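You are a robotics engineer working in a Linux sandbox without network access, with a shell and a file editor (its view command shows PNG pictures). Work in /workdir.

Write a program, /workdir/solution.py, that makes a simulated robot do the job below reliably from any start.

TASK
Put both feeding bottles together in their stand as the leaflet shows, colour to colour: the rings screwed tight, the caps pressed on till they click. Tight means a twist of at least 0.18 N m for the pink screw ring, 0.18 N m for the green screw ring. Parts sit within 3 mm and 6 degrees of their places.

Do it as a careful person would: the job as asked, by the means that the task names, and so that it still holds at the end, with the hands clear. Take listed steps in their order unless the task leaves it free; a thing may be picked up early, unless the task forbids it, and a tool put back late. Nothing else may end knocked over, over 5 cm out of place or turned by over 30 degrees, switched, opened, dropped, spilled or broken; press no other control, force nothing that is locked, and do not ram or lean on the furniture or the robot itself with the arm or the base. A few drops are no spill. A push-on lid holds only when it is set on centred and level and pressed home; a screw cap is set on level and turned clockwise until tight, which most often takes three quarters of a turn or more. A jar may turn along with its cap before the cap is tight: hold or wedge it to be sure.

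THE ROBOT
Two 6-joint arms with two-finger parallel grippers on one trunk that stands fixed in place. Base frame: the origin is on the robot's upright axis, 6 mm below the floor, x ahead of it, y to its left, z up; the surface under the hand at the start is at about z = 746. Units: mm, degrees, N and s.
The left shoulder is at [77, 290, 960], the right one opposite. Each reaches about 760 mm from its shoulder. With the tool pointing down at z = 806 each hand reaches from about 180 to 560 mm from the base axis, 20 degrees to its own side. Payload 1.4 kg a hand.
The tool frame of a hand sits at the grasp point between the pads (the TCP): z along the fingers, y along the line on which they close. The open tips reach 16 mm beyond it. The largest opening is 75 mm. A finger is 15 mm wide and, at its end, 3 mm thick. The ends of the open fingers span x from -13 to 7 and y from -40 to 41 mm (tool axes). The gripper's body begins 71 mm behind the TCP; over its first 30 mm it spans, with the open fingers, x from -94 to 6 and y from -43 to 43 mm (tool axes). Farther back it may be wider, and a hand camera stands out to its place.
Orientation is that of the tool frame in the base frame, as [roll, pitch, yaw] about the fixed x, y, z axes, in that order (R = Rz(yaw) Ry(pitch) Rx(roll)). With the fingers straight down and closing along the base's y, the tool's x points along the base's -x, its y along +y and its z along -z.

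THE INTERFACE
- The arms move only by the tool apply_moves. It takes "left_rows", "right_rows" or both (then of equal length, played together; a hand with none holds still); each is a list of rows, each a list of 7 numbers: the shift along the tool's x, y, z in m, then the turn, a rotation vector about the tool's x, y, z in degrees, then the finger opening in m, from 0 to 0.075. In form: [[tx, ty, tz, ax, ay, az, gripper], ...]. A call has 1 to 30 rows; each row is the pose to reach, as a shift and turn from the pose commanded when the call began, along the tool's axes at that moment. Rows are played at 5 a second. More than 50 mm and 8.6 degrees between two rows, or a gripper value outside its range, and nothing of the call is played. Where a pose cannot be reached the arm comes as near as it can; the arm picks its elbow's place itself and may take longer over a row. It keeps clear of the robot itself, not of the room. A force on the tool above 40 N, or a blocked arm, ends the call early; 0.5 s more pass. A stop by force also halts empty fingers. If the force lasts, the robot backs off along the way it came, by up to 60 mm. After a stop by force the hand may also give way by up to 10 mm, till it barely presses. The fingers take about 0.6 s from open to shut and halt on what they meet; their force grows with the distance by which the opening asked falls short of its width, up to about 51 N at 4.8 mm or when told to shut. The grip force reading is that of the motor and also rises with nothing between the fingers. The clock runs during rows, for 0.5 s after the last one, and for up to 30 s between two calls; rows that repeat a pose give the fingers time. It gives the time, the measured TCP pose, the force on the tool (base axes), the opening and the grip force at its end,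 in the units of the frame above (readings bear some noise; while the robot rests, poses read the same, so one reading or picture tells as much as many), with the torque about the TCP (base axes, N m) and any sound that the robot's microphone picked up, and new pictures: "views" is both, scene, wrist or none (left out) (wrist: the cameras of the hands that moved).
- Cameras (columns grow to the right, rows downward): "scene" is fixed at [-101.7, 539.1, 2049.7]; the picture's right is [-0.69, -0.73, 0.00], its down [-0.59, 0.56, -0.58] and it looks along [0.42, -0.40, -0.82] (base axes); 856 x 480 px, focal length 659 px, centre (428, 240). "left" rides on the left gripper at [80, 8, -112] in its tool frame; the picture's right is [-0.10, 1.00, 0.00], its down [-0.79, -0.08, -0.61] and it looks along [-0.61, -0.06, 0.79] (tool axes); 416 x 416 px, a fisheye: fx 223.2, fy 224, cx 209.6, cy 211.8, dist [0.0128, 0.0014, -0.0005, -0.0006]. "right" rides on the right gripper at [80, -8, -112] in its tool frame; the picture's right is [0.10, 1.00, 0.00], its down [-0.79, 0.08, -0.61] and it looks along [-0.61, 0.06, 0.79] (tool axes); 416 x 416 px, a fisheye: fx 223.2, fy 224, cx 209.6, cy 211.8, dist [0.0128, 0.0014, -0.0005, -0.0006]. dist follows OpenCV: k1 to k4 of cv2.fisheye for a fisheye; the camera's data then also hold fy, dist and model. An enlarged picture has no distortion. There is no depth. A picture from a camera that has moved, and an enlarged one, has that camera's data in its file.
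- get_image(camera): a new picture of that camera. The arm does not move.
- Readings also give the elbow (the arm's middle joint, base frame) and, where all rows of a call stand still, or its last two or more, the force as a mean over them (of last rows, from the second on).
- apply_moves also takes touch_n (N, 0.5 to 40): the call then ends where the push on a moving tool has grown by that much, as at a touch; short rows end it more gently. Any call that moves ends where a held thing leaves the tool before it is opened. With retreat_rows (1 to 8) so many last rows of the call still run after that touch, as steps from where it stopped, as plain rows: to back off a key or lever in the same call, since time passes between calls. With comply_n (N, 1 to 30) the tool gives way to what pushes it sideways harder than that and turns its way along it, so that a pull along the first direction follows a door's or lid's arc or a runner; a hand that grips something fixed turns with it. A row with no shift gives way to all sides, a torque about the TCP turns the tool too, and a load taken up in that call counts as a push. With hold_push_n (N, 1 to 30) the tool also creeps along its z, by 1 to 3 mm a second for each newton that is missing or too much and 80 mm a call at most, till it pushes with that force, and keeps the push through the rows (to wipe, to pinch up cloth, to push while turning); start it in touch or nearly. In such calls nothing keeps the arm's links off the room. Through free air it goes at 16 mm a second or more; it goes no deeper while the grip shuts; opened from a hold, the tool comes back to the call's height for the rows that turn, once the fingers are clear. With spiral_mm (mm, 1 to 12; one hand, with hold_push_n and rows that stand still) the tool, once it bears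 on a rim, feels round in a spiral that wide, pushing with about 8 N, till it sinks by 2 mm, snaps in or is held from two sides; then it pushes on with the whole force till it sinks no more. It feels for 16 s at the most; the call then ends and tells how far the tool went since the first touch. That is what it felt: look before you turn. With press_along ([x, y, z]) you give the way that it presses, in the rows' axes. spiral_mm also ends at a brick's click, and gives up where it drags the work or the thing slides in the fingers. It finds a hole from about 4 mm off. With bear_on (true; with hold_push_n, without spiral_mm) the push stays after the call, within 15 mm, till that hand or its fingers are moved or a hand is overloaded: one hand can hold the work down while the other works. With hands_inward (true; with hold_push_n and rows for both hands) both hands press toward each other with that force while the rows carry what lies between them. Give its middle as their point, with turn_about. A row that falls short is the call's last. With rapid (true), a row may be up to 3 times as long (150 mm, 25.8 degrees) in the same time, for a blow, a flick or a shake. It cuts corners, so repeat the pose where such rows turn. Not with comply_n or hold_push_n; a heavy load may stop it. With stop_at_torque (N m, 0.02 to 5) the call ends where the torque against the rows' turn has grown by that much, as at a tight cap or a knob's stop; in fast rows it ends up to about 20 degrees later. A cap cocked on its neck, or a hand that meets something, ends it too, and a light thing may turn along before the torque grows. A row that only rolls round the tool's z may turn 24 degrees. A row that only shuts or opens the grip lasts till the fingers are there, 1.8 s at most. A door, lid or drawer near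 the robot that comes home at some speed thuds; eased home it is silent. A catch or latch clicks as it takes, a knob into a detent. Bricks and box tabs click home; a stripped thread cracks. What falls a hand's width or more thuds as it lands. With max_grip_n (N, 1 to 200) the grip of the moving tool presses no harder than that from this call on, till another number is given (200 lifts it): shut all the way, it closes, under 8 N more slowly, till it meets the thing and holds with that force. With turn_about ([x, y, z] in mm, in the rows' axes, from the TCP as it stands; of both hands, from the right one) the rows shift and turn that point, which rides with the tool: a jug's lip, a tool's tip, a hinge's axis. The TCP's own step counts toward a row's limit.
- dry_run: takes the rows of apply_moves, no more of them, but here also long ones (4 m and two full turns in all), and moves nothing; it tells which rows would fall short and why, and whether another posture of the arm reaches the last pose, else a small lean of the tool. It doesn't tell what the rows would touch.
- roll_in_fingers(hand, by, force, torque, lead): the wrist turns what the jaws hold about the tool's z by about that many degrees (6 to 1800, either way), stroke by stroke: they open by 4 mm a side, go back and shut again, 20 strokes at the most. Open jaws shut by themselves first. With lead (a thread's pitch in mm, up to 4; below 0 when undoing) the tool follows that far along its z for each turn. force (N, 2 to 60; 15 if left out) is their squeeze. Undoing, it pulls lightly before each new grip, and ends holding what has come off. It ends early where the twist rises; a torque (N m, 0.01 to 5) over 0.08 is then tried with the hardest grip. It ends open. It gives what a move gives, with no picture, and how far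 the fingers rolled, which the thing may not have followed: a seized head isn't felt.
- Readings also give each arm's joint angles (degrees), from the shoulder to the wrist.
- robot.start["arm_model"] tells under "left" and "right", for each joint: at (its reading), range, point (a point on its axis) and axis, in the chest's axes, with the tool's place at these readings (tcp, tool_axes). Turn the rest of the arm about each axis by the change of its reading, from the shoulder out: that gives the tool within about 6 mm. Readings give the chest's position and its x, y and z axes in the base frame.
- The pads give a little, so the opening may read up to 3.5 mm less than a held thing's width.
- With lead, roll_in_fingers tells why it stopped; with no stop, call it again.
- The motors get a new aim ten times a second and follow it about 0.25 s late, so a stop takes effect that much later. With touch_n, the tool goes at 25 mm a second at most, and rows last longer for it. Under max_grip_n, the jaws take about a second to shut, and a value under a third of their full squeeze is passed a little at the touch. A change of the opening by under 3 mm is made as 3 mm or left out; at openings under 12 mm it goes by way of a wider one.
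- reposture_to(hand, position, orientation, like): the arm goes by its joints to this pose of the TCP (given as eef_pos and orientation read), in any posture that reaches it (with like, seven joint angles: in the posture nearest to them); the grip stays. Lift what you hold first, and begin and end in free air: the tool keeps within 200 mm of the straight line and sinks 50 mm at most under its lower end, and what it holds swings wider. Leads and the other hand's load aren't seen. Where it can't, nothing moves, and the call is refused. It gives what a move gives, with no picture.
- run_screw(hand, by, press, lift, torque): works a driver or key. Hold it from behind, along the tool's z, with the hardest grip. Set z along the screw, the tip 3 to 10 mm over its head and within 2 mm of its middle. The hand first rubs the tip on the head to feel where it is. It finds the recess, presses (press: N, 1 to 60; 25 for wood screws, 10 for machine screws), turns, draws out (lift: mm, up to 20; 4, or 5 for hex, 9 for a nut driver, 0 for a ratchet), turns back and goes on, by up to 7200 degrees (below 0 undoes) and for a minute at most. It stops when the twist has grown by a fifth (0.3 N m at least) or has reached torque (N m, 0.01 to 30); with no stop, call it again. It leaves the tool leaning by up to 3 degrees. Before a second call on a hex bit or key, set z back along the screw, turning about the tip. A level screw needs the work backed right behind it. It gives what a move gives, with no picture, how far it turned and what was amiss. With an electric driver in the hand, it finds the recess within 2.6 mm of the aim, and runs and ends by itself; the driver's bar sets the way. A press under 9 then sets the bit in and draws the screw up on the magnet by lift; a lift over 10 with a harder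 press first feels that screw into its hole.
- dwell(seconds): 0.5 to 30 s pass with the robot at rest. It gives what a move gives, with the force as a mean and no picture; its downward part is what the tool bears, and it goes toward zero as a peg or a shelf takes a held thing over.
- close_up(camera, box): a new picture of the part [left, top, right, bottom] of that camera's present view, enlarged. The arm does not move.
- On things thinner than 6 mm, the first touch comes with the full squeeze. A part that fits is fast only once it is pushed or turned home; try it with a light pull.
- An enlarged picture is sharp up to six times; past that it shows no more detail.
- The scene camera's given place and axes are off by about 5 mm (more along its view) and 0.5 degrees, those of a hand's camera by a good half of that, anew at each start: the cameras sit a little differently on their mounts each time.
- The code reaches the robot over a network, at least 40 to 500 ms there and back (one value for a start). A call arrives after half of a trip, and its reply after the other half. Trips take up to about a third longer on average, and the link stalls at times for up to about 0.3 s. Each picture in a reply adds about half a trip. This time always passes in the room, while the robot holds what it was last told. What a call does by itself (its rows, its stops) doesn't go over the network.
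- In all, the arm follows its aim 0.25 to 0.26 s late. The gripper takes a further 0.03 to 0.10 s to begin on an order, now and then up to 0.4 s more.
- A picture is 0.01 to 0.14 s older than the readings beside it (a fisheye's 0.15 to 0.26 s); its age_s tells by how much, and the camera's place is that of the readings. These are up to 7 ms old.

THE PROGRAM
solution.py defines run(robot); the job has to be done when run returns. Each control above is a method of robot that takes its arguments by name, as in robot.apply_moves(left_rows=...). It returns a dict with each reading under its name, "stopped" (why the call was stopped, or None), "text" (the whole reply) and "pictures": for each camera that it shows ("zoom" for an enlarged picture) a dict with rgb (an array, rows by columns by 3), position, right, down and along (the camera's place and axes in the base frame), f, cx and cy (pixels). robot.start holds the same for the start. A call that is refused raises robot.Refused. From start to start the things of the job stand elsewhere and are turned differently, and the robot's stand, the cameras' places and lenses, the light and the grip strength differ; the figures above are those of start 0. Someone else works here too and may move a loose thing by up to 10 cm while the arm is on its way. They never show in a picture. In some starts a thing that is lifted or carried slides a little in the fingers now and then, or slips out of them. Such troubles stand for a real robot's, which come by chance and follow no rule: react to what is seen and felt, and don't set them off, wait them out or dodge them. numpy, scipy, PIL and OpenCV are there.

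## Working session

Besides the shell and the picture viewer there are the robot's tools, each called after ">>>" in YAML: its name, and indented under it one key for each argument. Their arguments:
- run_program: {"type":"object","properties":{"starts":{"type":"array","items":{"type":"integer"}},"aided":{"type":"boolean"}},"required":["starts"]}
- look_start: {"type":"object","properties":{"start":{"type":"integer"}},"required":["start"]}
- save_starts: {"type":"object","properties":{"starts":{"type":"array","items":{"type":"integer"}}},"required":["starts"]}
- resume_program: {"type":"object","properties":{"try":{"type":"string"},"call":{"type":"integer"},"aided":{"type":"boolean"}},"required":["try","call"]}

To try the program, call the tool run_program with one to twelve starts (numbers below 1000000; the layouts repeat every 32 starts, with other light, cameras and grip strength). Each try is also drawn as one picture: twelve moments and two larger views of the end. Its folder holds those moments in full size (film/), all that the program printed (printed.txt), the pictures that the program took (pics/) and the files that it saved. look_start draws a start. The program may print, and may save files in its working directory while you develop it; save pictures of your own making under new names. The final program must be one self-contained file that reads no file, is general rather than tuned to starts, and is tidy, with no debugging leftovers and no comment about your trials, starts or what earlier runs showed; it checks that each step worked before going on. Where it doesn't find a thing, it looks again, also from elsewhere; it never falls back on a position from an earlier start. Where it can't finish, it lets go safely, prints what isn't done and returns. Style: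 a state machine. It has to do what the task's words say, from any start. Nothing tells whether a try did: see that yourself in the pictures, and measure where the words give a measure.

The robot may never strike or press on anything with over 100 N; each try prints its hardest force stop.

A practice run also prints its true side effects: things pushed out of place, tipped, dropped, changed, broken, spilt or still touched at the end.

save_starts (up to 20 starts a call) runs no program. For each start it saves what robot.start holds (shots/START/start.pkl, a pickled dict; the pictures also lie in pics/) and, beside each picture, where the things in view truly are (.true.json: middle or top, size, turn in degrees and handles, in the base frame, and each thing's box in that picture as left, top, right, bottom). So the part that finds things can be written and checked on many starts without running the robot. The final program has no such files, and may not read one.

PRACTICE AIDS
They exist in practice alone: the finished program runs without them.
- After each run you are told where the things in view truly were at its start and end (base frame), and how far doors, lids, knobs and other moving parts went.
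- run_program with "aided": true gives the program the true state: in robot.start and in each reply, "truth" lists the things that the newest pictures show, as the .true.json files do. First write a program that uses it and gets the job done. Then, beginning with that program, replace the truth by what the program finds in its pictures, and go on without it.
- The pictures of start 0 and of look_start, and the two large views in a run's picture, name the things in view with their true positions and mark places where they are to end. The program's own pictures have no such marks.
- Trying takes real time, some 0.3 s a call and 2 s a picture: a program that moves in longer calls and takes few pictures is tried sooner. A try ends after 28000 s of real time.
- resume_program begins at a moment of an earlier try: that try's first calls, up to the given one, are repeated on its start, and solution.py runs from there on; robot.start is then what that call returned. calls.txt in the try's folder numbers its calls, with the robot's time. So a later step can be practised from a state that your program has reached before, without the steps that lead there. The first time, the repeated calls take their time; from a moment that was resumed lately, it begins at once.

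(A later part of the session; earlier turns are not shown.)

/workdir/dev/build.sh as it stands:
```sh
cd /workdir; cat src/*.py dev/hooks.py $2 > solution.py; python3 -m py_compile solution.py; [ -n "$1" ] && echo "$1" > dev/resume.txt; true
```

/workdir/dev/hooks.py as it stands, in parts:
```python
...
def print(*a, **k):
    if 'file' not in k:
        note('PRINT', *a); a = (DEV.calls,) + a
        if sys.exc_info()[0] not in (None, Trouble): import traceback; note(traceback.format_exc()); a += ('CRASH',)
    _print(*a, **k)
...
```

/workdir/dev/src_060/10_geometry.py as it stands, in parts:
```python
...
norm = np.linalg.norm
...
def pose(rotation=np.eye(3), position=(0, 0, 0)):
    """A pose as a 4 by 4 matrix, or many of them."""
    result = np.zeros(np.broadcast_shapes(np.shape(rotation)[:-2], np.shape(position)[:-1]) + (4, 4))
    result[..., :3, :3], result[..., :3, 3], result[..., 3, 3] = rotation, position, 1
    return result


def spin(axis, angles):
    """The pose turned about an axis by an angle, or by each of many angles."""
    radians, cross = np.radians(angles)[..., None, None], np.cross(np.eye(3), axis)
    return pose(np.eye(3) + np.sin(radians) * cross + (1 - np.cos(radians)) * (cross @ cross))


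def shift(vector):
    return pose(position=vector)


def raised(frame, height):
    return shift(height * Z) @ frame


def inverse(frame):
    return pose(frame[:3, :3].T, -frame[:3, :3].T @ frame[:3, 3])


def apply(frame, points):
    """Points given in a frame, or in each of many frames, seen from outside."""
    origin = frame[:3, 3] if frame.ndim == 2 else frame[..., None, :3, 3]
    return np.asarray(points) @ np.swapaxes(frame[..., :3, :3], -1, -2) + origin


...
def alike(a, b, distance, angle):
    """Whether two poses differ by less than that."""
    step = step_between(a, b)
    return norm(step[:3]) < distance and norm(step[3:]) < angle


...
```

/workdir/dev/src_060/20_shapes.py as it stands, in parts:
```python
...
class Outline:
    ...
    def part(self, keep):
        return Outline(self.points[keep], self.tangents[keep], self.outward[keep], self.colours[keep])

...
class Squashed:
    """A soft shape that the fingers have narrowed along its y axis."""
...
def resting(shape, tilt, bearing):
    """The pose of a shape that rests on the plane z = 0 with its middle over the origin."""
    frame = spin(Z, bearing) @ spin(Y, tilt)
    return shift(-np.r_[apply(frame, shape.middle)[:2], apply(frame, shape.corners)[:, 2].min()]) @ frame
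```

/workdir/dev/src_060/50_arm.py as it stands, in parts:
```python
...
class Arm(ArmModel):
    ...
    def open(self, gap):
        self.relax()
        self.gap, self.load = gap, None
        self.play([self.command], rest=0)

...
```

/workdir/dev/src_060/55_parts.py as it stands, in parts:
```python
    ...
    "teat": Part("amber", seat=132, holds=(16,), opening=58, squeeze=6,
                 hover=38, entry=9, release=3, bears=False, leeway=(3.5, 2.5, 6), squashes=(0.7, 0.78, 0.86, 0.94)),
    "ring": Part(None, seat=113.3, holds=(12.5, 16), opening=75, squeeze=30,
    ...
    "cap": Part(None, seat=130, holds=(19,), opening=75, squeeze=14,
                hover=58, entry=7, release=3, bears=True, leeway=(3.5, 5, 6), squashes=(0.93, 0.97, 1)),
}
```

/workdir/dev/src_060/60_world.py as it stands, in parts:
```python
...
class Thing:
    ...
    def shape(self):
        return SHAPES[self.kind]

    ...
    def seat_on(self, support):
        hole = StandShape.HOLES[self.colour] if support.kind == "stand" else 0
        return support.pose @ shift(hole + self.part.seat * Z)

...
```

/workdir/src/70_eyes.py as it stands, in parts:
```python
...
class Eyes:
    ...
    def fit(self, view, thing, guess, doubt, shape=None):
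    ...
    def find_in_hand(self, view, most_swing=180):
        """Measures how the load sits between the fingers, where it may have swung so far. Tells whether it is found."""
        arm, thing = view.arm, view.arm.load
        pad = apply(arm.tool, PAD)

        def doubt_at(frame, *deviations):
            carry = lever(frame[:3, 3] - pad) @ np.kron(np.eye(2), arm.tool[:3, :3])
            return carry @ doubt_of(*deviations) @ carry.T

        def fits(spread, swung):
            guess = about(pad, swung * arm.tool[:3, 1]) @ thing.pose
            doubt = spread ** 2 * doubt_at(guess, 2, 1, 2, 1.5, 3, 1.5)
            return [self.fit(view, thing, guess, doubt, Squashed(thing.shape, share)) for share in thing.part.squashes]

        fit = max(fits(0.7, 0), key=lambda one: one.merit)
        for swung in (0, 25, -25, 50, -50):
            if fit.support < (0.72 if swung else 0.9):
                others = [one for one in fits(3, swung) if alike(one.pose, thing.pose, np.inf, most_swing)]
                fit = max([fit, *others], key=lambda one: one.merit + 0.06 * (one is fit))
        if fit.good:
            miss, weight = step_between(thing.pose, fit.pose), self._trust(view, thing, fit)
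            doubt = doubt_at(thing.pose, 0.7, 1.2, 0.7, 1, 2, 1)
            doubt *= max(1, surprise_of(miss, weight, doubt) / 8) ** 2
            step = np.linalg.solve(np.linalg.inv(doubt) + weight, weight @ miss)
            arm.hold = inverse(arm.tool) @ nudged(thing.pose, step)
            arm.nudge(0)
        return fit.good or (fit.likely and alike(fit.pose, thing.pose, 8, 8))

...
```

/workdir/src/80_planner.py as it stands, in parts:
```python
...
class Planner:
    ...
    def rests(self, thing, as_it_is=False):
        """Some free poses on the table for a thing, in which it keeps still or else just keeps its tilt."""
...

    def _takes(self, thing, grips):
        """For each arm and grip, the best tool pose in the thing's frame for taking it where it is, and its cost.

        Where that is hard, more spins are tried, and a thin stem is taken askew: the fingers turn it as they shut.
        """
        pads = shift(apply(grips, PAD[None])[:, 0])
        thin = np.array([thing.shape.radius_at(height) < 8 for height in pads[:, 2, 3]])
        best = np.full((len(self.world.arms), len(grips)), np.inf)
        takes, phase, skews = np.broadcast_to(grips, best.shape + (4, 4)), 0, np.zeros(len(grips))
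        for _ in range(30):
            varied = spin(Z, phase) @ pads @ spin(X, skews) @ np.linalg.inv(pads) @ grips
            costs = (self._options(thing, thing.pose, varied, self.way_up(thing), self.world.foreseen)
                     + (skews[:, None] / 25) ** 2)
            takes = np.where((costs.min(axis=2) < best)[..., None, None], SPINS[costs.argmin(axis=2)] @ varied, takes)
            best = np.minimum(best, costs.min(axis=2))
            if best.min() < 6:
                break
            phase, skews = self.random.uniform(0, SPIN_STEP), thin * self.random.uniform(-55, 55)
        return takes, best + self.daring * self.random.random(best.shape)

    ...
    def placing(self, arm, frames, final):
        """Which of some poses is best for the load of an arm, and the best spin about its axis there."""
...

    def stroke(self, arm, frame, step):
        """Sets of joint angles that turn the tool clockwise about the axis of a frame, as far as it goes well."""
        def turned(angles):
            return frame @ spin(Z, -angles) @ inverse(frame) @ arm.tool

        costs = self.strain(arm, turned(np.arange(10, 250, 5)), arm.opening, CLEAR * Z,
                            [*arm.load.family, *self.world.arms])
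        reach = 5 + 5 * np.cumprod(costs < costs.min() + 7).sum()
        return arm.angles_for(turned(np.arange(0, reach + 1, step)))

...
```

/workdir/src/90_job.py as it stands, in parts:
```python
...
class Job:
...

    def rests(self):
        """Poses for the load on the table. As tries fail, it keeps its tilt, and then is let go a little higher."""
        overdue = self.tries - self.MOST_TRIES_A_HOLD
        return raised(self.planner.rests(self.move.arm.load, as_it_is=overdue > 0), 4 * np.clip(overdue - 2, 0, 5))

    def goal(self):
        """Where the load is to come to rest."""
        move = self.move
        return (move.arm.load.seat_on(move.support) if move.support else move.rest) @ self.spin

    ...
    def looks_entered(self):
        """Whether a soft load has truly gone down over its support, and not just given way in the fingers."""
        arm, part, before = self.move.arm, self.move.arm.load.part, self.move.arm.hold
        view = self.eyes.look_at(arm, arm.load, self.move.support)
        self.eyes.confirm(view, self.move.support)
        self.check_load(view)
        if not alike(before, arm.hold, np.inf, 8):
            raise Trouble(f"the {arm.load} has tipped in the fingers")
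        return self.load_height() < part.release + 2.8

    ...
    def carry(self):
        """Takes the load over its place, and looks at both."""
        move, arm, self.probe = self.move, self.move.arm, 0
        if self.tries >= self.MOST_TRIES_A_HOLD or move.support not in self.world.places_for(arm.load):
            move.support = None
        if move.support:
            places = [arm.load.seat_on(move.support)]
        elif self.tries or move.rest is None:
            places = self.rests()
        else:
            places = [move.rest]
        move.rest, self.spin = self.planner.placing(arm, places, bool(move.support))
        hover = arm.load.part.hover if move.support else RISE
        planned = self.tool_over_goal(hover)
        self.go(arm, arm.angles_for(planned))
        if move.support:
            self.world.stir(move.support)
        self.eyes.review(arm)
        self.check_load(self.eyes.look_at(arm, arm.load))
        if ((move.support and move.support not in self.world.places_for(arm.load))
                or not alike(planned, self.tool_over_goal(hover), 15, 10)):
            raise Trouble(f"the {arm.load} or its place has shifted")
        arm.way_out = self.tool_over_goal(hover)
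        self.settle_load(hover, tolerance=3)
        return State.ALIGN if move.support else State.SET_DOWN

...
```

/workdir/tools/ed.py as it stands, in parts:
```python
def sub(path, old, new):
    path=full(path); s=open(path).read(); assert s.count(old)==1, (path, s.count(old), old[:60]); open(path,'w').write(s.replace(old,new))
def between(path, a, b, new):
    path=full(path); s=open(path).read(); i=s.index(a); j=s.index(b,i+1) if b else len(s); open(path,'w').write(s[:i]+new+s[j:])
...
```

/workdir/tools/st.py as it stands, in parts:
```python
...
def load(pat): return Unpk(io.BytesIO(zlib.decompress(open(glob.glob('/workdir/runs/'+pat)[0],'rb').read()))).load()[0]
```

```bash
cd /workdir; cat dev/hooks.py dev/x_teat.py tools/squash.py tools/squash2.py tools/ed.py
```

```text
# ======== development hooks
import os, pickle, time, sys
np.set_printoptions(suppress=True, precision=1, linewidth=220)
START = int(os.getcwd().split('start')[-1].split('_')[0])
class DEV: calls = 0; truth = None; log = open('log.txt', 'w'); moved = set(); aided = False; watch = False; verbose = False
def note(*a): print(DEV.calls, *a, file=DEV.log, flush=True)
def wrap(cls, name):
    def deco(f):
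        old = getattr(cls, name); setattr(cls, name, lambda *a, **k: f(old, *a, **k))
    return deco
@wrap(Body, 'call')
def _(old, self, control, **k):
    DEV.calls += 1
    if control == 'apply_moves' and DEV.aided and DEV.watch: k['views'] = 'wrist'
    r = old(self, control, **k)
    if 'truth' in r: DEV.truth = r['truth']['things'] if isinstance(r['truth'], dict) else r['truth']
    ex = [l for l in r['text'].split('\n') if not l.startswith(('left_', 'right_', 'time_s', 'chest', 'left joints allow', 'right joints allow', 'picture', 'stops so far'))]
    if ex and control not in ('close_up', 'get_image'): note('   !!', control, [e[:200] for e in ex])
    return r
def true_error(thing, frame):
    c = apply(frame, thing.shape.middle); ts = [t for t in (DEV.truth or []) if t['name'].endswith(thing.kind) and (thing.colour not in ('pink', 'green') or thing.colour in t['name'])]
    if not ts: return ''
    t = min(ts, key=lambda t: norm(t['centre'] - c)); return f"err {c - t['centre']} tilt {angle_between(frame[:3, 2], Z):.0f}/{t['tilt']}"
@wrap(Eyes, '_view')
def _(old, self, arm, shot):
    v = old(self, arm, shot); v.number = DEV.calls; v.drawn = cv2.resize(shot['rgb'][..., ::-1], None, fx=1.5, fy=1.5); v.lines = 0; save_view(v); v.shot = {k: x for k, x in shot.items() if k != 'rgb'}; cv2.imwrite(f'v/{v.number:04d}.png', shot['rgb']); return v
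def save_view(v): os.makedirs('v', exist_ok=True); cv2.imwrite(f'v/{v.number:04d}.jpg', v.drawn)
def draw_fit(v, thing, fit):
    if not hasattr(fit, 'trace') or getattr(fit, 'drawn', 0): return
    fit.drawn = 1; _, px, ok = fit.trace
    for u, a in zip(px, ok): cv2.circle(v.drawn, tuple(np.int32(((u + .5) * 1.5 - .5) * 16)), 12, (0, 255, 255) if a == 1 else (255, 255, 0) if a else (0, 0, 255), -1, 16, 4)
    v.lines += 1; cv2.putText(v.drawn, f'{thing} {fit.support:.2f} {fit.seen:.2f}', (4, 620 - 16 * v.lines), 0, .5, (255, 255, 0)); save_view(v)
@wrap(Eyes, 'fit')
def _(old, self, view, thing, *a, **k):
    TRACES.clear(); f = old(self, view, thing, *a, **k)
    if TRACES: f.trace = TRACES[0]
    return f
@wrap(Eyes, 'measure')
def _(old, self, view, thing, *a, **k):
    f = old(self, view, thing, *a, **k)
    if not f.good and (f.seen > .6 or view.fisheye is None): note('   miss', thing, f'{f.support:.2f} {f.seen:.2f}'); draw_fit(view, thing, f)
    return f
@wrap(Eyes, '_fit_new')
def _(old, self, view, thing, tilt, guess, slack):
    f = old(self, view, thing, tilt, guess, slack)
    if view.fisheye is None and f.support > .6: note('     cand', thing, tilt, f'{f.support:.2f} {f.detail:.2f} {f.seen:.2f}')
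    return f
@wrap(Belief, 'correct')
def _(old, self, slopes, miss, weight):
    DEV.surprise = miss @ np.linalg.solve(np.eye(6) + weight @ self.doubt_about(slopes), weight) @ miss
    return old(self, slopes, miss, weight)
@wrap(Eyes, 'learn')
def _(old, self, view, thing, fit):
    old(self, view, thing, fit); draw_fit(view, thing, fit)
    if view.fisheye is None or DEV.surprise > 12 or thing.kind == 'leaflet': note('   saw', view.arm.name[0], thing, f'{fit.support:.2f} {fit.seen:.2f} s{DEV.surprise:.0f}', thing.middle, true_error(thing, thing.pose))
@wrap(Thing, 'become')
def _(old, self, state):
    if state == LOST and self.state != HELD: note('   LOST', self)
    old(self, state)
@wrap(World, 'lay')
def _(old, self, thing, frame, tilt, *a): note('   FOUND', thing, tilt); old(self, thing, frame, tilt, *a)
def report(world):
    for arm in world.arms: note(arm.name, np.array2string(np.delete(arm.errors, np.r_[12:18]), precision=2))
    note('table', round(world.table.height, 1))
    for t in world.things: note(' ', t, t.state, *((t.middle, true_error(t, t.pose)) if t.pose is not None else ()))

import zlib, io
def off(a, b): return step_between(b, a)
@wrap(Arm, 'settle')
def _(old, self, target, *a, **k):
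    e, n = off(self.tool, target), DEV.calls; old(self, target, *a, **k); note('   settle', e, '->', off(self.tool, target), DEV.calls - n)
@wrap(Arm, 'line')
def _(old, self, *a, **k): old(self, *a, **k); note('   line', off(self.tool, a[-1]), 'F', self.wrench[:3], self.opening)
@wrap(Arm, 'shut')
def _(old, self, *a): old(self, *a); note('   shut', self.opening)
@wrap(Arm, 'follow')
def _(old, self, path, *a, **k):
    old(self, path, *a, **k)
    if DEV.state in (State.TIGHTEN, State.PRESS, State.SCREW):
        o = DEV.job.world.other(self)
        note('   follow', off(self.tool, self.base @ tool_frame(path[-1])), 'lead', self.command - self.readings, 'W', self.wrench * [1, 1, 1, 10, 10, 10], *((o.wrench * [1, 1, 1, 10, 10, 10], o.command - o.readings) if DEV.state == State.TIGHTEN else ()))
@wrap(Eyes, 'find_in_hand')
def _(old, self, view, **k):
    arm = view.arm; h = arm.hold; DEV.fits = []; r = old(self, view, **k); f = max(DEV.fits, key=lambda f: f.merit); draw_fit(view, arm.load, f)
    P = shift(apply(inverse(h), PAD))
    note('   in hand', r, arm.load, f'{f.support:.2f} {f.seen:.2f}', [f is g for g in DEV.fits].index(True), off(arm.hold @ P, h @ P), true_error(arm.load, arm.load.pose) if DEV.aided else ''); return r
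@wrap(Eyes, 'find_at')
def _(old, self, view, thing, frame):
    DEV.fits = []; r = old(self, view, thing, frame)
    if not r: draw_fit(view, thing, DEV.fits[0])
    P = shift(thing.part.holds[0] * Z if thing.kind in PARTS else 0 * Z)
    note('   find_at', r, thing, [f'{f.support:.2f} {f.seen:.2f}' for f in DEV.fits[:2]], off(thing.pose @ P, frame @ P)); return r
DEV.fits = []; DEV.state = None
@wrap(Eyes, 'fit')
def _(old, self, *a, **k): f = old(self, *a, **k); DEV.fits = DEV.fits[-40:] + [f]; return f
DEV.cases = open('cases.pkl', 'wb')
@wrap(Eyes, 'fit')
def _(old, self, view, thing, guess, doubt, shape=None):
    f = old(self, view, thing, guess, doubt, shape); w = self.world; fr = sys._getframe(); names = []
    while fr: names.append(fr.f_code.co_name); fr = fr.f_back
    pickle.dump(dict(n=view.number, shot=view.shot, place=view.place, tint=view.table_tint, i=w.things.index(thing), guess=guess, doubt=doubt, share=shape and shape.factors[1], why=[n for n in names if n not in ('_', '<lambda>', '<genexpr>')][:3],
                     things=[(t.pose, t.state) for t in w.things], arms=[(a.base, a.angles, a.opening) for a in w.arms], fit=(f.pose, f.support, f.seen)), DEV.cases); DEV.cases.flush(); return f
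DEV.moves = open('moves.pkl', 'wb')
@wrap(Arm, 'play')
def _(old, self, commands, *a, **k):
    fr = sys._getframe(); names = []
    while fr: names.append(fr.f_code.co_name); fr = fr.f_back
    d = dict(arm=self.name, why=[n for n in names if n not in ('_', '<lambda>')][:3], c0=self.command, r0=self.readings, commands=np.array(commands), t0=self.reply['time_s'], stiction=np.copy(self.stiction))
    old(self, commands, *a, **k)
    pickle.dump(dict(d, n=DEV.calls, c1=self.command, r1=self.readings, wrench=self.wrench, opening=self.opening, t1=self.reply['time_s'], load=self.load and self.load.kind), DEV.moves); DEV.moves.flush()
class Pk(pickle.Pickler):
    def persistent_id(s, o):
        if o is DEV.robot: return ('robot',)
        if isinstance(o, type) and globals().get(o.__name__) is o and o.__module__ == Job.__module__: return ('cls', o.__name__)
        if isinstance(o, np.ndarray) and o.size > 100000: return ('img', o.shape)
class Unpk(pickle.Unpickler):
    def persistent_load(s, p): return DEV.robot if p[0] == 'robot' else globals()[p[1]] if p[0] == 'cls' else np.zeros(p[1], np.float32)
_print = print
def print(*a, **k):
    if 'file' not in k:
        note('PRINT', *a); a = (DEV.calls,) + a
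        if sys.exc_info()[0] not in (None, Trouble): import traceback; note(traceback.format_exc()); a += ('CRASH',)
    _print(*a, **k)
@wrap(Job, 'step')
def _(old, self, state):
    os.makedirs('st', exist_ok=True); b = io.BytesIO(); Pk(b).dump((self, state, DEV.calls)); open(f'st/{DEV.calls:04d}_{state.name}', 'wb').write(zlib.compress(b.getvalue(), 1))
    DEV.state, m = state, self.move
    extra = (m.arm.name, m.thing, 'to', m.support or m.rest[:3, 3], f'cost {m.cost:.0f} alpha {np.degrees(np.arctan2(-m.grip[2, 0], -m.grip[2, 2])):.0f} h {apply(m.grip, PAD)[2]:.0f}', m.arm.angles_for(m.thing.pose @ m.grip).round(), f'turned {m.thing.turned:.0f} proud {m.thing.proud:.1f}' * (m.thing.state == SEATED)) if state == State.PICK else ()
    note(state.name, *extra); return old(self, state)
def run(robot):
    DEV.robot = robot; DEV.aided = 'truth' in robot.start
    if robot.start['time_s'] > 0:
        import glob
        job, state, DEV.calls = Unpk(io.BytesIO(zlib.decompress(open(glob.glob('/workdir/runs/' + open('/workdir/dev/resume.txt').read().strip())[0], 'rb').read()))).load()
    else: job, state = Job(robot), State.SURVEY
    DEV.job = job
    job.state = state
    try: job.run()
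    except Exception as e:
        import traceback; note(traceback.format_exc()); _print('CRASH', repr(e)[:200])
    finally: report(job.world); note('cpu', time.process_time())
DEV.n = 0
def rel(job):
    arm = job.move.arm; L = arm.load; u = unit((apply(arm.tool, CAMERA_BALLS[0, :3]) - L.pose[:3, 3]) * [1, 1, 0]); return np.array([u, np.cross(Z, u), Z])
@wrap(Job, 'choose')
def _(old, self):
    w = self.world; w.note_seated(); on = [t for t in w.parts if t.kind == 'teat' and t.state == SEATED]
    if not on: return State.DONE if self.setbacks > 6 else old(self)
    DEV.n += 1; self.setbacks = 0
    if DEV.n >= 16: return State.DONE
    t = on[0]; b = [b for b in w.bottles if b is not t.carrier][0]; p = t.pose; w.put(t, p)
    self.move = self.planner.transfer(t, b, direct=DEV.n % 3 == 0)
    return State.PICK if self.move.cost < np.inf else State.DONE
@wrap(Job, 'lower')
def _(old, self):
    arm = self.move.arm
    if arm.load.kind != 'teat': return old(self)
    DEV.looked = False; B = rel(self); a = B @ (arm.load.pose - self.goal())[:3, 3]; ta = truly(self); probe = self.probe
    try: r = old(self); return r
    except Trouble as e: r = e; raise
    finally:
        if not DEV.looked: DEV.b = B @ (arm.load.pose - self.goal())[:3, 3]; self.eyes.look_at(arm, arm.load, self.move.support)
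        note('TEAT', DEV.n % 3 == 0 and DEV.n > 0, probe, 'from', a, *ta, 'felt', DEV.b, 'seen', B @ (arm.load.pose - self.goal())[:3, 3], f'{angle_between(arm.load.pose[:3, 2], Z):.0f}', 'true', *truly(self), arm.opening, r)
def truly(job):
    L = job.move.arm.load; f = lambda k: min([t for t in DEV.truth if t['name'].endswith(k)], key=lambda t: norm((t['centre'] - L.middle)[:2]), default=dict(centre=np.full(3, np.nan), tilt=0))
    t, u = f('teat'), f('tube'); return rel(job) @ (np.array(t['centre']) - u['centre']) - 68 * Z, t['tilt']
@wrap(Job, 'looks_entered')
def _(old, self):
    DEV.looked = True; DEV.b = rel(self) @ (self.move.arm.load.pose - self.goal())[:3, 3]; return old(self)
import sys; sys.path.insert(0,'/workdir/tools')
from replay import *
from sol import *
kind=sys.argv[1]; shares=np.arange(.70,1.07,.03) if kind=='teat' else np.arange(.88,1.03,.015); R=[]
for run in [os.path.basename(d) for r in sys.argv[3:] for d in sorted(glob.glob(f'/workdir/runs/{r}*')) if os.path.exists(d+'/cases.pkl')]:
    done=set(); first=True
    for c in cases(run):
        if name(c)!=kind: continue
        if c['things'][c['i']][1]=='loose' and 'dist' not in c['shot']: first=True
        if c['things'][c['i']][1]!='held' or c['n'] in done or len(done)>=36: continue
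        done.add(c['n']); rows=[]
        for s in shares:
            f=refit(dict(c,share=s,doubt=c['doubt']*9)); p,t=setup(c); m=apply(c['guess'],5*Z)
            rows.append((f.support,(apply(f.pose,5*Z)-m)@unit(m-p.eye)))
        R.append((run,c['n'],first,p.arm.opening,apply(inverse(t.pose)@p.arm.tool,PAD)[2],angle_between(t.pose[:3,2],-p.arm.tool[:3,2]),np.array(rows))); first=False
pickle.dump((shares,R),open(sys.argv[2],'wb'))
import pickle,numpy as np,sys
np.set_printoptions(suppress=True,precision=2,linewidth=200)
R=[]
for f in sys.argv[2:]: shares,r=pickle.load(open(f,'rb')); R+=r
print('shares     ',shares); b=eval(sys.argv[1])
for lo,hi in zip(b,b[1:]):
    r=[x for x in R if lo<=x[3]<hi and x[6][:,0].max()>.8]
    if not r: continue
    a=np.array([x[6] for x in r]); print(lo,hi,len(r),'\n  support  ',a[:,:,0].mean(0))
    f=np.array([x[6] for x in r if x[2]])
    if len(f): print('  depth',len(f),np.median(f[:,:,1],0).round(1),'sd',f[:,:,1].std(0).mean().round(1))
def sub(path, old, new):
    path=full(path); s=open(path).read(); assert s.count(old)==1, (path, s.count(old), old[:60]); open(path,'w').write(s.replace(old,new))
def between(path, a, b, new):
    path=full(path); s=open(path).read(); i=s.index(a); j=s.index(b,i+1) if b else len(s); open(path,'w').write(s[:i]+new+s[j:])
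def full(p):
    import glob
    return glob.glob('/workdir/src/%d_*.py'%p)[0] if isinstance(p,int) else p
```

```bash
cd /workdir; cat src/60_world.py; sed -n 1,60p src/10_geometry.py
```

```text
# ---------------------------------------------------------------- what is known of the table

LOST, LOOSE, HELD, SEATED = "lost", "loose", "held", "seated"


@dataclass(eq=False)
class Thing:
    """Something on the table. A part that is seated on a bottle is a rider, and the bottle is its carrier."""
    kind: str
    colour: str
    pose: np.ndarray = None
    state: str = LOST
    carrier: "Thing" = None
    riders: list = field(default_factory=list)
    proud: float = 0.0    # how far it stands over its seat
    turned: float = 0.0   # how far it has been screwed
    fast: bool = False    # screwed tight or clicked on

    def __str__(self):
        return f"{self.colour} {self.kind}"

    @property
    def shape(self):
        return SHAPES[self.kind]

    @property
    def part(self):
        return PARTS[self.kind]

    @property
    def middle(self):
        return apply(self.pose, self.shape.middle)

    @property
    def family(self):
        return [self, *self.riders]

    @property
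    def slopes(self):
        """How it moves with the errors that the belief keeps."""
        owner = self.carrier or self
        return {owner: lever(self.pose[:3, 3] - owner.pose[:3, 3])}

    def comes_next_on(self, bottle):
        return list(PARTS)[len(bottle.family):][:1] == [self.kind] and self.colour in (bottle.colour, self.part.colour)

    def seat_on(self, support):
        hole = StandShape.HOLES[self.colour] if support.kind == "stand" else 0
        return support.pose @ shift(hole + self.part.seat * Z)

    def sits_on(self, support):
        off = inverse(self.seat_on(support)) @ self.pose
        aside, above, tilt = self.part.leeway
        return (norm(apply(off, self.part.holds[0] * Z)[:2]) < aside and -5 < off[2, 3] < above
                and angle_between(off[:3, 2], Z) < tilt)

    def move(self, frame):
        self.pose = frame
        for rider in self.riders:
            rider.pose = rider.seat_on(self) @ shift(rider.proud * Z)

    def nudge(self, step):
        if self.state == LOOSE:
            self.move(nudged(self.pose, step))

    def mount(self, bottle):
        self.proud = (inverse(self.seat_on(bottle)) @ self.pose)[2, 3]
        self.state, self.carrier = SEATED, bottle
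        bottle.riders.append(self)
        bottle.move(bottle.pose)

    def become(self, state):
        if self.carrier:
            self.carrier.riders.remove(self)
        self.state, self.carrier = state, None


@dataclass(eq=False)
class Table:
    height: float = 742.0

    def nudge(self, step):
        self.height += step[0]


class Belief:
    """A Kalman filter over the errors of members that can be nudged: arms, table and things."""

    def __init__(self, doubts):
        ends = np.cumsum([len(doubt) for doubt in doubts.values()])
        self.slots = {member: slice(end - len(doubt), end) for (member, doubt), end in zip(doubts.items(), ends)}
        self.doubt = np.zeros((ends[-1], ends[-1]))
        for member, doubt in doubts.items():
            self.loosen(member, doubt)

    def _spread_out(self, slopes):
        matrix = np.zeros((6, len(self.doubt)))
        for member, part in slopes.items():
            matrix[:, self.slots[member]] = part
        return matrix

    def doubt_about(self, slopes):
        """The covariance of a step that depends on the members' errors with these slopes."""
        matrix = self._spread_out(slopes)
        return matrix @ self.doubt @ matrix.T

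    def loosen(self, member, doubt, kept=1.0):
        """Keeps that share of a member's errors and adds new ones."""
        slot, kept = self.slots[member], np.broadcast_to(kept, len(doubt))
        self.doubt[slot] *= kept[:, None]
        self.doubt[:, slot] *= kept
        self.doubt[slot, slot] += doubt

    def restart(self, thing, slopes, doubt):
        """From now on a thing's error is that of other members, with some of its own."""
        change = np.eye(len(self.doubt))
        change[self.slots[thing]] = self._spread_out(slopes)
        self.doubt = change @ self.doubt @ change.T
        self.loosen(thing, doubt)

    def correct(self, slopes, miss, weight):
        """Takes in a measured step; one that surprises counts for less."""
        matrix, expected = self._spread_out(slopes), self.doubt_about(slopes)
        weight = weight / max(1, surprise_of(miss, weight, expected) / 10) ** 2
        gain = self.doubt @ matrix.T @ np.linalg.solve(np.eye(6) + weight @ expected, weight)
        self.doubt -= gain @ matrix @ self.doubt
        self.doubt = (self.doubt + self.doubt.T) / 2
        for member, slot in self.slots.items():
            member.nudge(gain[slot] @ miss)


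class World:
    """The arms, the table and the things on it."""
    RISE = np.eye(6)[:, 2:3]
    AMPLE = 45.0
    # Fingertips have to go near the table, so their room over it counts so many times.
    FINGERTIP_LICENCE = 5

    def __init__(self, arms):
        self.arms, self.table = arms, Table()
        self.leaflet, self.stand, self.block = Thing("leaflet", "grey"), Thing("stand", "wood"), Thing("block", "grey")
        self.parts = [Thing(kind, part.colour or colour) for kind, part in PARTS.items() for colour in StandShape.HOLES]
        self.things = [self.leaflet, self.stand, self.block, *self.parts]
        self.bottles, self.foreseen = self.parts[:2], []
        self.belief = Belief({**{arm: arm.first_doubt() for arm in arms}, self.table: doubt_of(9),
                              **{thing: np.eye(6) for thing in self.things}})

    def other(self, arm):
        return next(other for other in self.arms if other is not arm)

    def lost(self):
        """The things of the job whose place is not known."""
        return [thing for thing in [self.stand, *self.parts] if thing.state == LOST]

    def places_for(self, thing):
        """The supports that are ready for a thing."""
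        if thing.kind == "bottle":
            return [self.stand] if self.stand.state == LOOSE else []
        return [bottle for bottle in self.bottles if self.stands(bottle) and thing.comes_next_on(bottle)]

    def stands(self, bottle):
        """Whether a bottle is in its hole."""
        return bottle.state == self.stand.state == LOOSE and bottle.sits_on(self.stand)

    def in_a_bottle(self, point):
        return any(bottle.state != LOST and bottle.shape.distance(apply(inverse(bottle.pose), point)) < 0
                   for bottle in self.bottles)

    def note_seated(self):
        for thing, bottle in itertools.product(self.parts, self.bottles):
            if thing.state == bottle.state == LOOSE and thing.comes_next_on(bottle) and thing.sits_on(bottle):
                thing.mount(bottle)

    def open_steps(self):
        """The kinds of part, with their bottles, that are not done yet, in the order of the leaflet."""
        def done(kind, bottle):
            if kind == "bottle":
                return self.stands(bottle)
            return any(rider.kind == kind and (rider.fast or kind not in ("ring", "cap")) for rider in bottle.riders)

        return [(kind, bottle) for kind in PARTS for bottle in self.bottles if not done(kind, bottle)]

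    def floor(self, thing, frame):
        """The height of what a thing at a pose can rest on: the table, or for a bottle the bottom of a hole."""
        in_stand = (thing.kind == "bottle" and self.stand.pose is not None
                    and self.stand.shape.distance(apply(inverse(self.stand.pose), frame[:3, 3] + 10 * Z)) < 0)
        return self.table.height + in_stand * PARTS["bottle"].seat

    def lay(self, thing, frame, tilt):
        """Notes that a thing rests on its floor at that tilt, about at a pose."""
        spot = np.r_[apply(frame, thing.shape.middle)[:2], self.floor(thing, frame)]
        thing.become(LOOSE)
        thing.move(shift(spot) @ resting(thing.shape, tilt, bearing_of(frame, tilt)))
        thing.turned, thing.fast = 0.0, False
        slack = 0.6 if tilt % 180 or thing is self.leaflet else 0.1
        turning = 20 if tilt % 180 or thing not in self.parts else 0.1
        self.belief.restart(thing, {self.table: self.RISE}, doubt_of(60, 60, 0.2 + slack, slack, slack, turning))

    def put(self, thing, frame):
        """Notes that a thing is about at a pose, whether it rests on its floor or is propped up there."""
        if apply(frame, thing.shape.corners)[:, 2].min() < self.floor(thing, frame) + 5:
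            for tilt in thing.shape.rests:
                if abs(angle_between(frame[:3, 2], Z) - tilt) < 4:
                    return self.lay(thing, frame, tilt)
        thing.become(LOOSE)
        thing.move(frame)
        self.belief.restart(thing, {self.table: self.RISE}, doubt_of(8, 8, 8, 0.5, 0.5, 0.1))

    def stir(self, thing):
        """Notes that a thing may have slid or rolled a little."""
        upright = thing in self.parts and thing.pose[2, 2] > 0.9
        self.belief.loosen(thing, doubt_of(2.5, 2.5, 0, 0, 0, 0 if upright else 2))

    def solids(self, ignored=()):
        """Shapes and poses of all that is in the way; a lost thing counts where it was last seen."""
        return [(SHELF, np.eye(4))] + [(t.shape, t.pose) for t in self.things + self.foreseen
                                       if t.pose is not None and t not in ignored]

    def room(self, points, ignored=()):
        """How far each point is from the nearest solid."""
        return np.min([shape.distance(apply(inverse(frame), points)) for shape, frame in self.solids(ignored)], axis=0)

    def gaps(self, arm, angles, opening, ignored=(), laden=False):
        """The room between an arm and each obstacle (columns), for many sets of joint angles (rows)."""
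        centres, radii = arm.balls(angles, opening)
        heights = (centres[..., 2] - radii - self.table.height) * np.where(radii < 4, self.FINGERTIP_LICENCE, 1)
        gaps = [heights.min(axis=1), arm.own_gap(centres, radii)]
        if laden:
            skin = np.vstack([apply(inverse(arm.tool) @ thing.pose, thing.shape.skin) for thing in arm.load.family])
            skin, ignored = apply(arm.base @ tool_frame(angles), skin), [*ignored, *arm.load.family]
            centres, radii = np.concatenate([centres, skin], axis=1), np.r_[radii, np.ones(skin.shape[1])]
            gaps.append(skin[..., 2].min(axis=1) - self.table.height)

        def gap_to(corners, distance):
            reach = radii[:, None] + self.AMPLE
            rows, columns = np.nonzero(((centres + reach > corners.min(axis=0))
                                        & (centres - reach < corners.max(axis=0))).all(axis=2))
            gap = np.full(len(centres), self.AMPLE)
            if len(rows):
                np.minimum.at(gap, rows, distance(centres[rows, columns]) - radii[columns])
            return gap

        for shape, frame in self.solids(ignored):
            gaps.append(gap_to(apply(frame, shape.corners),
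                               lambda points: shape.distance(apply(inverse(frame), points))))
        other = self.other(arm)
        if other not in ignored:
            others, sizes = other.balls(other.angles, other.opening)
            gaps.append(gap_to(np.vstack([others - 60, others + 60]),
                               lambda points: (cdist(points, others) - sizes).min(axis=1) - 5))
        return np.stack(gaps, axis=1)

    def hidden(self, eye, points, ignored=()):
        """Which points the arms or other things hide from the point eye."""
        ways, lengths = unit(eye - points), norm(eye - points, axis=1)
        hidden = np.zeros(len(points), bool)
        for arm in self.arms:
            centres, radii = arm.balls(arm.angles, arm.opening)
            along = ways @ centres.T - (ways * points).sum(axis=1)[:, None]
            passed = cdist(points, centres, "sqeuclidean") - along ** 2 < (radii + 2) ** 2
            hidden |= (passed & (along > -2) & (along < lengths[:, None] - 25)).any(axis=1)
        steps = np.r_[1.5:40:1.5, 40:700:8]
        for shape, frame in self.solids([*ignored, *(thing for thing in self.things if thing.state == LOST)]):
            near = norm(np.cross(apply(frame, shape.middle) - points, ways), axis=1) < shape.size + 3
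            gone = np.minimum(steps, lengths[near, None])
            gaps = shape.distance(apply(inverse(frame), points[near, None] + gone[..., None] * ways[near, None]))
            hidden[near] |= (gaps < np.minimum(0.12 * gone, 3)).any(axis=1)
        return hidden


"""Puts two feeding bottles together in their stand: bottles, tubes, teats, screw rings and caps, colour to colour.

The hand cameras find the parts by fitting their shapes to the pictures, and the same fits teach the program the
errors of its arms. Each ring is screwed down in the stand and tightened while the other hand holds its bottle; each
cap is pressed till it clicks. The state machine is the class Job at the end of the file.
"""
import itertools
from contextlib import suppress
from dataclasses import dataclass, field
from enum import Enum, auto
from functools import cached_property

import cv2
import numpy as np
from scipy.ndimage import distance_transform_edt, gaussian_filter1d
from scipy.sparse.csgraph import dijkstra
from scipy.spatial import ConvexHull
from scipy.spatial.distance import cdist
from scipy.spatial.transform import Rotation

# ---------------------------------------------------------------- geometry (mm, degrees)

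X, Y, Z = np.eye(3)
norm = np.linalg.norm


def unit(v):
    return v / np.maximum(norm(v, axis=-1, keepdims=True), 1e-9)


def turn(vector):
    """Rotation matrix of a rotation vector."""
    return cv2.Rodrigues(np.radians(np.asarray(vector, float)))[0]


def turn_of(matrix):
    """Rotation vector of a rotation matrix or pose."""
    return Rotation.from_matrix(matrix[:3, :3]).as_rotvec(degrees=True)


def pose(rotation=np.eye(3), position=(0, 0, 0)):
    """A pose as a 4 by 4 matrix, or many of them."""
    result = np.zeros(np.broadcast_shapes(np.shape(rotation)[:-2], np.shape(position)[:-1]) + (4, 4))
    result[..., :3, :3], result[..., :3, 3], result[..., 3, 3] = rotation, position, 1
    return result


def spin(axis, angles):
    """The pose turned about an axis by an angle, or by each of many angles."""
    radians, cross = np.radians(angles)[..., None, None], np.cross(np.eye(3), axis)
    return pose(np.eye(3) + np.sin(radians) * cross + (1 - np.cos(radians)) * (cross @ cross))


def shift(vector):
    return pose(position=vector)


def raised(frame, height):
    return shift(height * Z) @ frame
```

```bash
cd /workdir; ls runs | tail -20; (time python3 tools/squash.py cap /tmp/c.pkl 062 063 052) 2>&1 | tail -4; python3 - <<'E'
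import pickle,numpy as np
s,R=pickle.load(open('/tmp/c.pkl','rb')); o=np.array([x[3] for x in R]); print(len(R),np.percentile(o,[0,5,25,50,75,95,100]))
E
```

```text
061_start1072
061_start1073
061_start1074
061_start1075
061_start1076
061_start1077
061_start1078
061_start1079
061_start1080
061_start1083
061_start1084
061_start1085
062_start1077
062_start181
062_start213
062_start245
062_start277
063_start1045
063_start181
063_start48

real	0m23.501s
user	0m23.398s
sys	0m0.160s
73 [47.4  47.56 48.1  48.6  49.2  49.3  49.3 ]
```

```bash
cd /workdir; python3 tools/squash2.py "(47,48,48.7,49.5)" /tmp/c.pkl; ls /tmp/*.pkl
```

```text
shares      [0.88 0.9  0.91 0.93 0.94 0.96 0.97 0.99 1.   1.02 1.03]
47 48 15 
  support   [0.63 0.69 0.75 0.83 0.89 0.92 0.92 0.93 0.9  0.88 0.84]
  depth 15 [-7.8 -6.5 -5.1 -3.7 -2.5 -1.1  0.2  1.6  3.   3.9  4.9] sd 0.8
48 48.7 22 
  support   [0.63 0.68 0.74 0.81 0.88 0.94 0.95 0.96 0.94 0.93 0.89]
  depth 21 [-7.7 -6.5 -5.1 -3.9 -2.6 -1.4 -0.   1.4  2.7  3.9  4.8] sd 1.3
48.7 49.5 35 
  support   [0.37 0.42 0.47 0.56 0.65 0.77 0.87 0.93 0.93 0.94 0.92]
/tmp/c.pkl
/tmp/sq1.pkl
/tmp/sq2.pkl
/tmp/views.pkl
```

```bash
cd /workdir; python3 tools/squash2.py "(0,15,19,20.5,21.5,22.5,24,25.5,26.5,28,31,40)" /tmp/sq1.pkl /tmp/sq2.pkl; python3 - <<'E'
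import pickle,numpy as np
R=[]
for f in ('/tmp/sq1.pkl','/tmp/sq2.pkl'): s,r=pickle.load(open(f,'rb')); R+=r
for x in R:
    if x[3]>26.5 or x[3]<19: print(x[0],x[1],x[3],round(x[4],1),round(x[5]),round(s[x[6][:,0].argmax()],2),round(x[6][:,0].max(),2))
E
```

```text
shares      [0.7  0.73 0.76 0.79 0.82 0.85 0.88 0.91 0.94 0.97 1.   1.03 1.06]
19 20.5 30 
  support   [0.82 0.89 0.93 0.95 0.87 0.78 0.7  0.62 0.57 0.55 0.55 0.54 0.52]
  depth 12 [-4.5 -2.7 -1.   0.5  3.7  9.1  7.6  4.7  2.8 -0.1 -0.4 -0.7 -0.5] sd 2.3
20.5 21.5 112 
  support   [0.66 0.76 0.86 0.93 0.94 0.86 0.72 0.63 0.57 0.53 0.51 0.5  0.48]
  depth 48 [-4.5 -4.1 -2.7 -0.7  0.7  2.6  4.4  4.4  3.1  2.   0.8 -0.2 -0.3] sd 2.7
21.5 22.5 78 
  support   [0.65 0.73 0.85 0.91 0.97 0.96 0.85 0.73 0.64 0.57 0.54 0.52 0.5 ]
  depth 42 [-6.8 -5.3 -4.  -2.4 -0.3  1.2  3.7  6.1  6.7  5.2  4.9  0.5 -0.1] sd 2.8
22.5 24 11 
  support   [0.52 0.61 0.67 0.74 0.81 0.88 0.91 0.88 0.79 0.71 0.63 0.51 0.48]
  depth 6 [-3.1 -5.5 -4.6 -4.8 -2.3 -0.4  1.2  3.7  5.5  7.1  6.5  3.5  3.5] sd 3.2
25.5 26.5 153 
  support   [0.42 0.43 0.48 0.52 0.56 0.62 0.7  0.8  0.87 0.91 0.97 0.94 0.83]
  depth 38 [-4.8 -7.4 -6.5 -7.7 -6.  -4.4 -5.  -4.2 -2.9 -1.2  0.3  2.3  4.9] sd 3.0
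26.5 28 12 
  support   [0.35 0.35 0.42 0.45 0.5  0.52 0.61 0.77 0.85 0.9  1.   0.95 0.8 ]
  depth 6 [-0.2 -2.7 -3.3 -3.1 -2.5 -2.7 -2.  -4.2 -2.6  0.   0.8  1.9  4.6] sd 1.3
28 31 3 
  support   [0.65 0.8  0.89 0.98 0.99 0.94 0.91 0.83 0.72 0.7  0.64 0.61 0.61]
  depth 2 [-9.  -7.2 -5.1 -2.6 -0.8  1.7  5.2  7.4  5.3  6.1  6.9  8.   8.5] sd 2.3
31 40 1 
  support   [0.45 0.45 0.54 0.55 0.57 0.7  0.72 0.81 0.93 1.   0.99 0.96 0.91]
057_start400 307 26.7 15.5 25 1.0 1.0
057_start400 310 26.7 15.1 28 1.0 0.99
057_start400 319 26.7 15.4 29 1.0 1.0
058_start403 240 28.2 15.3 50 0.79 1.0
058_start403 243 28.2 13.7 51 0.79 1.0
058_start403 253 34.5 13.8 51 0.97 1.0
058_start408 242 29.2 15.1 114 0.82 1.0
```

```bash
cd /workdir; python3 - <<'E'
import glob,collections,numpy as np
D=collections.defaultdict(list)
for f in glob.glob('runs/0[4-6]*/log.txt'):
    k=None
    for l in open(f):
        w=l.split()
        if len(w)>4 and w[1]=='PICK': k=w[4]
        elif len(w)>2 and w[1]=='shut' and k: D[k].append(float(w[2])); k=None
for k,v in D.items(): print(k,len(v),np.sort(v)[:14],np.sort(v)[-6:])
E
sed -n 60,128p src/10_geometry.py; grep -n "as_it_is\|self.rests\|squashes" src/*.py dev/x_*.py dev/hooks.py tools/*.py | cut -c1-120
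```

```text
bottle 174 [50.4 50.4 50.4 50.4 50.5 50.5 50.5 50.5 50.5 50.5 50.5 50.5 50.5 50.5] [51.3 51.3 51.3 51.3 51.4 51.4]
tube 213 [ 7.3  8.9  8.9  8.9  8.9  9.   9.   9.   9.   9.   9.   9.1  9.1 34.6] [35.5 35.5 35.6 35.6 35.6 35.6]
teat 318 [17.1 18.1 19.  19.7 19.8 19.8 19.8 19.9 20.  20.  20.  20.  20.  20. ] [29.6 30.  31.4 31.7 34.6 34.6]
ring 663 [47.2 47.4 47.4 47.4 47.4 47.4 47.4 47.4 47.4 47.4 47.4 47.4 47.4 47.4] [48.3 48.3 48.3 48.3 48.3 48.4]
cap 103 [46.9 47.  47.4 47.4 47.4 47.5 47.5 47.5 47.5 47.5 47.5 47.6 47.6 47.6] [48.3 48.3 48.3 48.3 48.5 49. ]


def inverse(frame):
    return pose(frame[:3, :3].T, -frame[:3, :3].T @ frame[:3, 3])


def apply(frame, points):
    """Points given in a frame, or in each of many frames, seen from outside."""
    origin = frame[:3, 3] if frame.ndim == 2 else frame[..., None, :3, 3]
    return np.asarray(points) @ np.swapaxes(frame[..., :3, :3], -1, -2) + origin


def about(point, vector):
    """The motion that turns by a rotation vector about a point."""
    rotation = turn(vector)
    return pose(rotation, point - rotation @ point)


def nudged(frame, step):
    """A pose shifted by step[:3] and turned about its origin by step[3:], in the outer axes."""
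    return pose(turn(step[3:6]) @ frame[:3, :3], frame[:3, 3] + step[:3])


def step_between(start, end):
    """The step that nudges one pose into another."""
    return np.r_[end[:3, 3] - start[:3, 3], turn_of(end[:3, :3] @ start[:3, :3].T)]


def alike(a, b, distance, angle):
    """Whether two poses differ by less than that."""
    step = step_between(a, b)
    return norm(step[:3]) < distance and norm(step[3:]) < angle


def lever(offset):
    """Changes a step about one point into the same step about a point at that offset."""
    result = np.eye(6)
    result[:3, 3:] = np.radians(np.cross(np.eye(3), offset).T)
    return result


def doubt_of(*deviations):
    """The covariance of independent errors."""
    return np.diag(np.square(np.hstack(deviations), dtype=float))


def surprise_of(miss, weight, doubt):
    """The square of a measured miss, in standard deviations of both the measurement and what was expected."""
    return miss @ np.linalg.solve(np.eye(6) + weight @ doubt, weight) @ miss


def angle_between(a, b):
    return np.degrees(np.arctan2(norm(np.cross(a, b)), np.dot(a, b)))


def swing(a, b):
    """The shortest rotation vector that takes direction a to direction b."""
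    return unit(np.cross(a, b)) * angle_between(a, b)


def heading(vector):
    return np.degrees(np.arctan2(vector[..., 1], vector[..., 0]))


def circle(radius, height, count=24):
    a = np.linspace(0, 2 * np.pi, count, endpoint=False)
    return np.c_[radius * np.cos(a), radius * np.sin(a), np.full(count, float(height))]


src/20_shapes.py:31:        self.rests = rests
src/55_parts.py:17:    squashes: tuple = (1,)  # shares of its width to which the fingers may narrow it
src/55_parts.py:27:                 hover=38, entry=9, release=3, bears=False, leeway=(3.5, 2.5, 6), squashes=(0.7, 0.78
src/55_parts.py:31:                hover=58, entry=7, release=3, bears=True, leeway=(3.5, 5, 6), squashes=(0.93, 0.97, 1
src/70_eyes.py:177:            return [self.fit(view, thing, guess, doubt, Squashed(thing.shape, share)) for share in th
src/80_planner.py:112:    def rests(self, thing, as_it_is=False):
src/80_planner.py:115:        if as_it_is:
src/80_planner.py:161:            rests = self.rests(thing)
src/90_job.py:112:        return raised(self.planner.rests(self.move.arm.load, as_it_is=overdue > 0), 4 * np.clip(overdu
src/90_job.py:243:        if not min(thing.part.squashes) * width - 7 < arm.opening < width + 5:
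src/90_job.py:277:            places = self.rests()
src/90_job.py:456:                    self.move.rest, self.spin = self.planner.placing(arm, self.rests(), False)
```

```bash
cd /workdir; cp -r src dev/src_063; python3 - <<'E'
import sys; sys.path.insert(0,'tools')
from ed import *
sub(55, '''    squashes: tuple = (1,)  # shares of its width to which the fingers may narrow it
''', '''    soft_widths: tuple = ()  # its widths where it gives way to the fingers

    def squashes(self, opening):
        """The shares of its width to which fingers at that opening may have narrowed it."""
        return [min(opening / width, 1) for width in self.soft_widths if opening > 0.62 * width] or [1]
''')
sub(55, 'squashes=(0.7, 0.78, 0.86, 0.94)', 'soft_widths=(26, 35.5)')
sub(55, 'squashes=(0.93, 0.97, 1)', 'soft_widths=(49.5,)')
sub(70, '''            return [self.fit(view, thing, guess, doubt, Squashed(thing.shape, share)) for share in thing.part.squashes]
''', '''            return [self.fit(view, thing, guess, doubt, Squashed(thing.shape, share))
                    for share in thing.part.squashes(arm.opening)]

        def can_be(frame):
            return norm(apply(inverse(frame), pad)[:2]) < 9 and alike(frame, thing.pose, np.inf, most_swing)
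''')
sub(70, '''                others = [one for one in fits(3, swung) if alike(one.pose, thing.pose, np.inf, most_swing)]
''', '''                others = [one for one in fits(3, swung) if can_be(one.pose)]
''')
sub(90, 'min(thing.part.squashes) * width', 'min(thing.part.squashes(arm.opening)) * width')
sub(90, 'if not alike(before, arm.hold, np.inf, 8):', 'if not alike(before, arm.hold, np.inf, 12):')
between(80, '    def rests(self, thing', '    def _takes', '''    def _steady_tilts(self, thing):
        """The tilts at which a thing is best put down, so that it keeps still."""
        tilts = [tilt for tilt in thing.shape.rests if tilt < 180]
        if abs(thing.pose[2, 2]) > 0.9:
            return tilts[:1] if thing.pose[2, 2] > 0 else [self.TIPPED]
        return tilts

    def _rests(self, thing, tilts):
        """Some free poses on the table for a thing, at these tilts."""
        if not len(self.spots):
            return np.zeros((0, 4, 4))
        spots = self.random.choice(self.spots, 1500) + self.world.table.height * Z
        poses = np.array([resting(thing.shape, tilt, 0) for tilt in tilts])
        frames = shift(spots) @ spin(Z, self.random.uniform(0, 360, len(spots))) @ self.random.choice(poses, len(spots))
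        room = self.world.room(apply(frames, thing.shape.skin), thing.family).min(axis=1)
        return frames[room > 26][:40 if tilts == [0] else 150]

''')
sub(80, 'rests = self.rests(thing)', 'rests = self._rests(thing, self._steady_tilts(thing))')
sub(80, '''    def stroke(self, arm''', '''    def rest_for(self, arm, height):
        """A pose at that height over the table for the load of an arm, and its spin. If need be, any tilt will do."""
        for tilts in (self._steady_tilts(arm.load), arm.load.shape.rests):
            with suppress(Trouble):
                return self.placing(arm, raised(self._rests(arm.load, tilts), height), False)
        return self.placing(arm, raised(self._rests(arm.load, range(0, 181, 15)), height + 8), False)

    def stroke(self, arm''')
between(90, '    def rests(self):', '    def goal', '''    def plan_place(self):
        """Chooses how the load is put on its support, or else on the table: a little higher as tries fail."""
        move, arm, planner = self.move, self.move.arm, self.planner
        if move.support:
            move.rest, self.spin = planner.placing(arm, [arm.load.seat_on(move.support)], True)
        elif self.tries or move.rest is None:
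            move.rest, self.spin = planner.rest_for(arm, 3 * np.clip(self.tries - self.MOST_TRIES_A_HOLD - 1, 0, 5))
        else:
            move.rest, self.spin = planner.placing(arm, [move.rest], False)

''')
between(90, '''        if move.support:
            places = [''', '        hover = arm.load', '''        self.plan_place()
''')
sub(90, 'self.move.rest, self.spin = self.planner.placing(arm, self.rests(), False)', 'self.plan_place()')
E
cat tools/teatstat3.py; grep -h TEAT runs/058*/log.txt | awk '{print $NF}' | sort | uniq -c; ls runs | grep -E '^05[78]'; bash dev/build.sh '' dev/x_teat.py
```

```text
import sys,re,glob,pickle,numpy as np
num=lambda s:[float(x) for x in re.findall(r'-?\d+\.?\d*',s)]
for d in sorted(sum((glob.glob(f'/workdir/runs/{r}_*/log.txt') for r in sys.argv[1:]),[])):
    L=open(d).read().split('\n');cur=None; op={}
    f=open(d.replace('log.txt','moves.pkl'),'rb')
    try:
        while 1: m=pickle.load(f); op[m['n']]=m['opening']
    except Exception: pass
    at=lambda n: op[max(k for k in op if k<=n)]
    for i,l in enumerate(L):
        if ' PICK ' in l: cur=l
        if 'in hand' in l: last=l
        if l.endswith(' LOWER') and cur and ' teat to' in cur:
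            k=i+1
            while k<len(L) and not re.match(r'\d+ (RELEASE|ALIGN|RECOVER)',L[k]):k+=1
            if k==len(L): continue
            o=L[k].split()[1]; n1=int(L[k].split()[0]); h=[x for x in L[i:k] if 'in hand' in x]; s=[x for x in L[i:k] if 'settle' in x]
            if o=='RELEASE':
                while k<len(L)-1 and 'CHOOSE' not in L[k] and 'RECOVER' not in L[k]:k+=1
                o='ok' if 'CHOOSE' in L[k] else 'BAD'
            n0=int(l.split()[0])
            print(d.split('/')[-2][:14],n0,'a',cur.split('alpha ')[1].split()[0],o,at(n0),at(n1),'sq',int(num(last)[3])%4,'calls',n1-n0,num(s[-1].split('->')[1])[:3] if s else '',*([int(num(h[0])[3])%4,num(h[0])[4:7],num(h[0])[8]] if h else []))
057_start1021
057_start1030
057_start1042
057_start1049
057_start400
057_start401
058_start1049
058_start402
058_start403
058_start404
058_start405
058_start406
058_start407
058_start408
```

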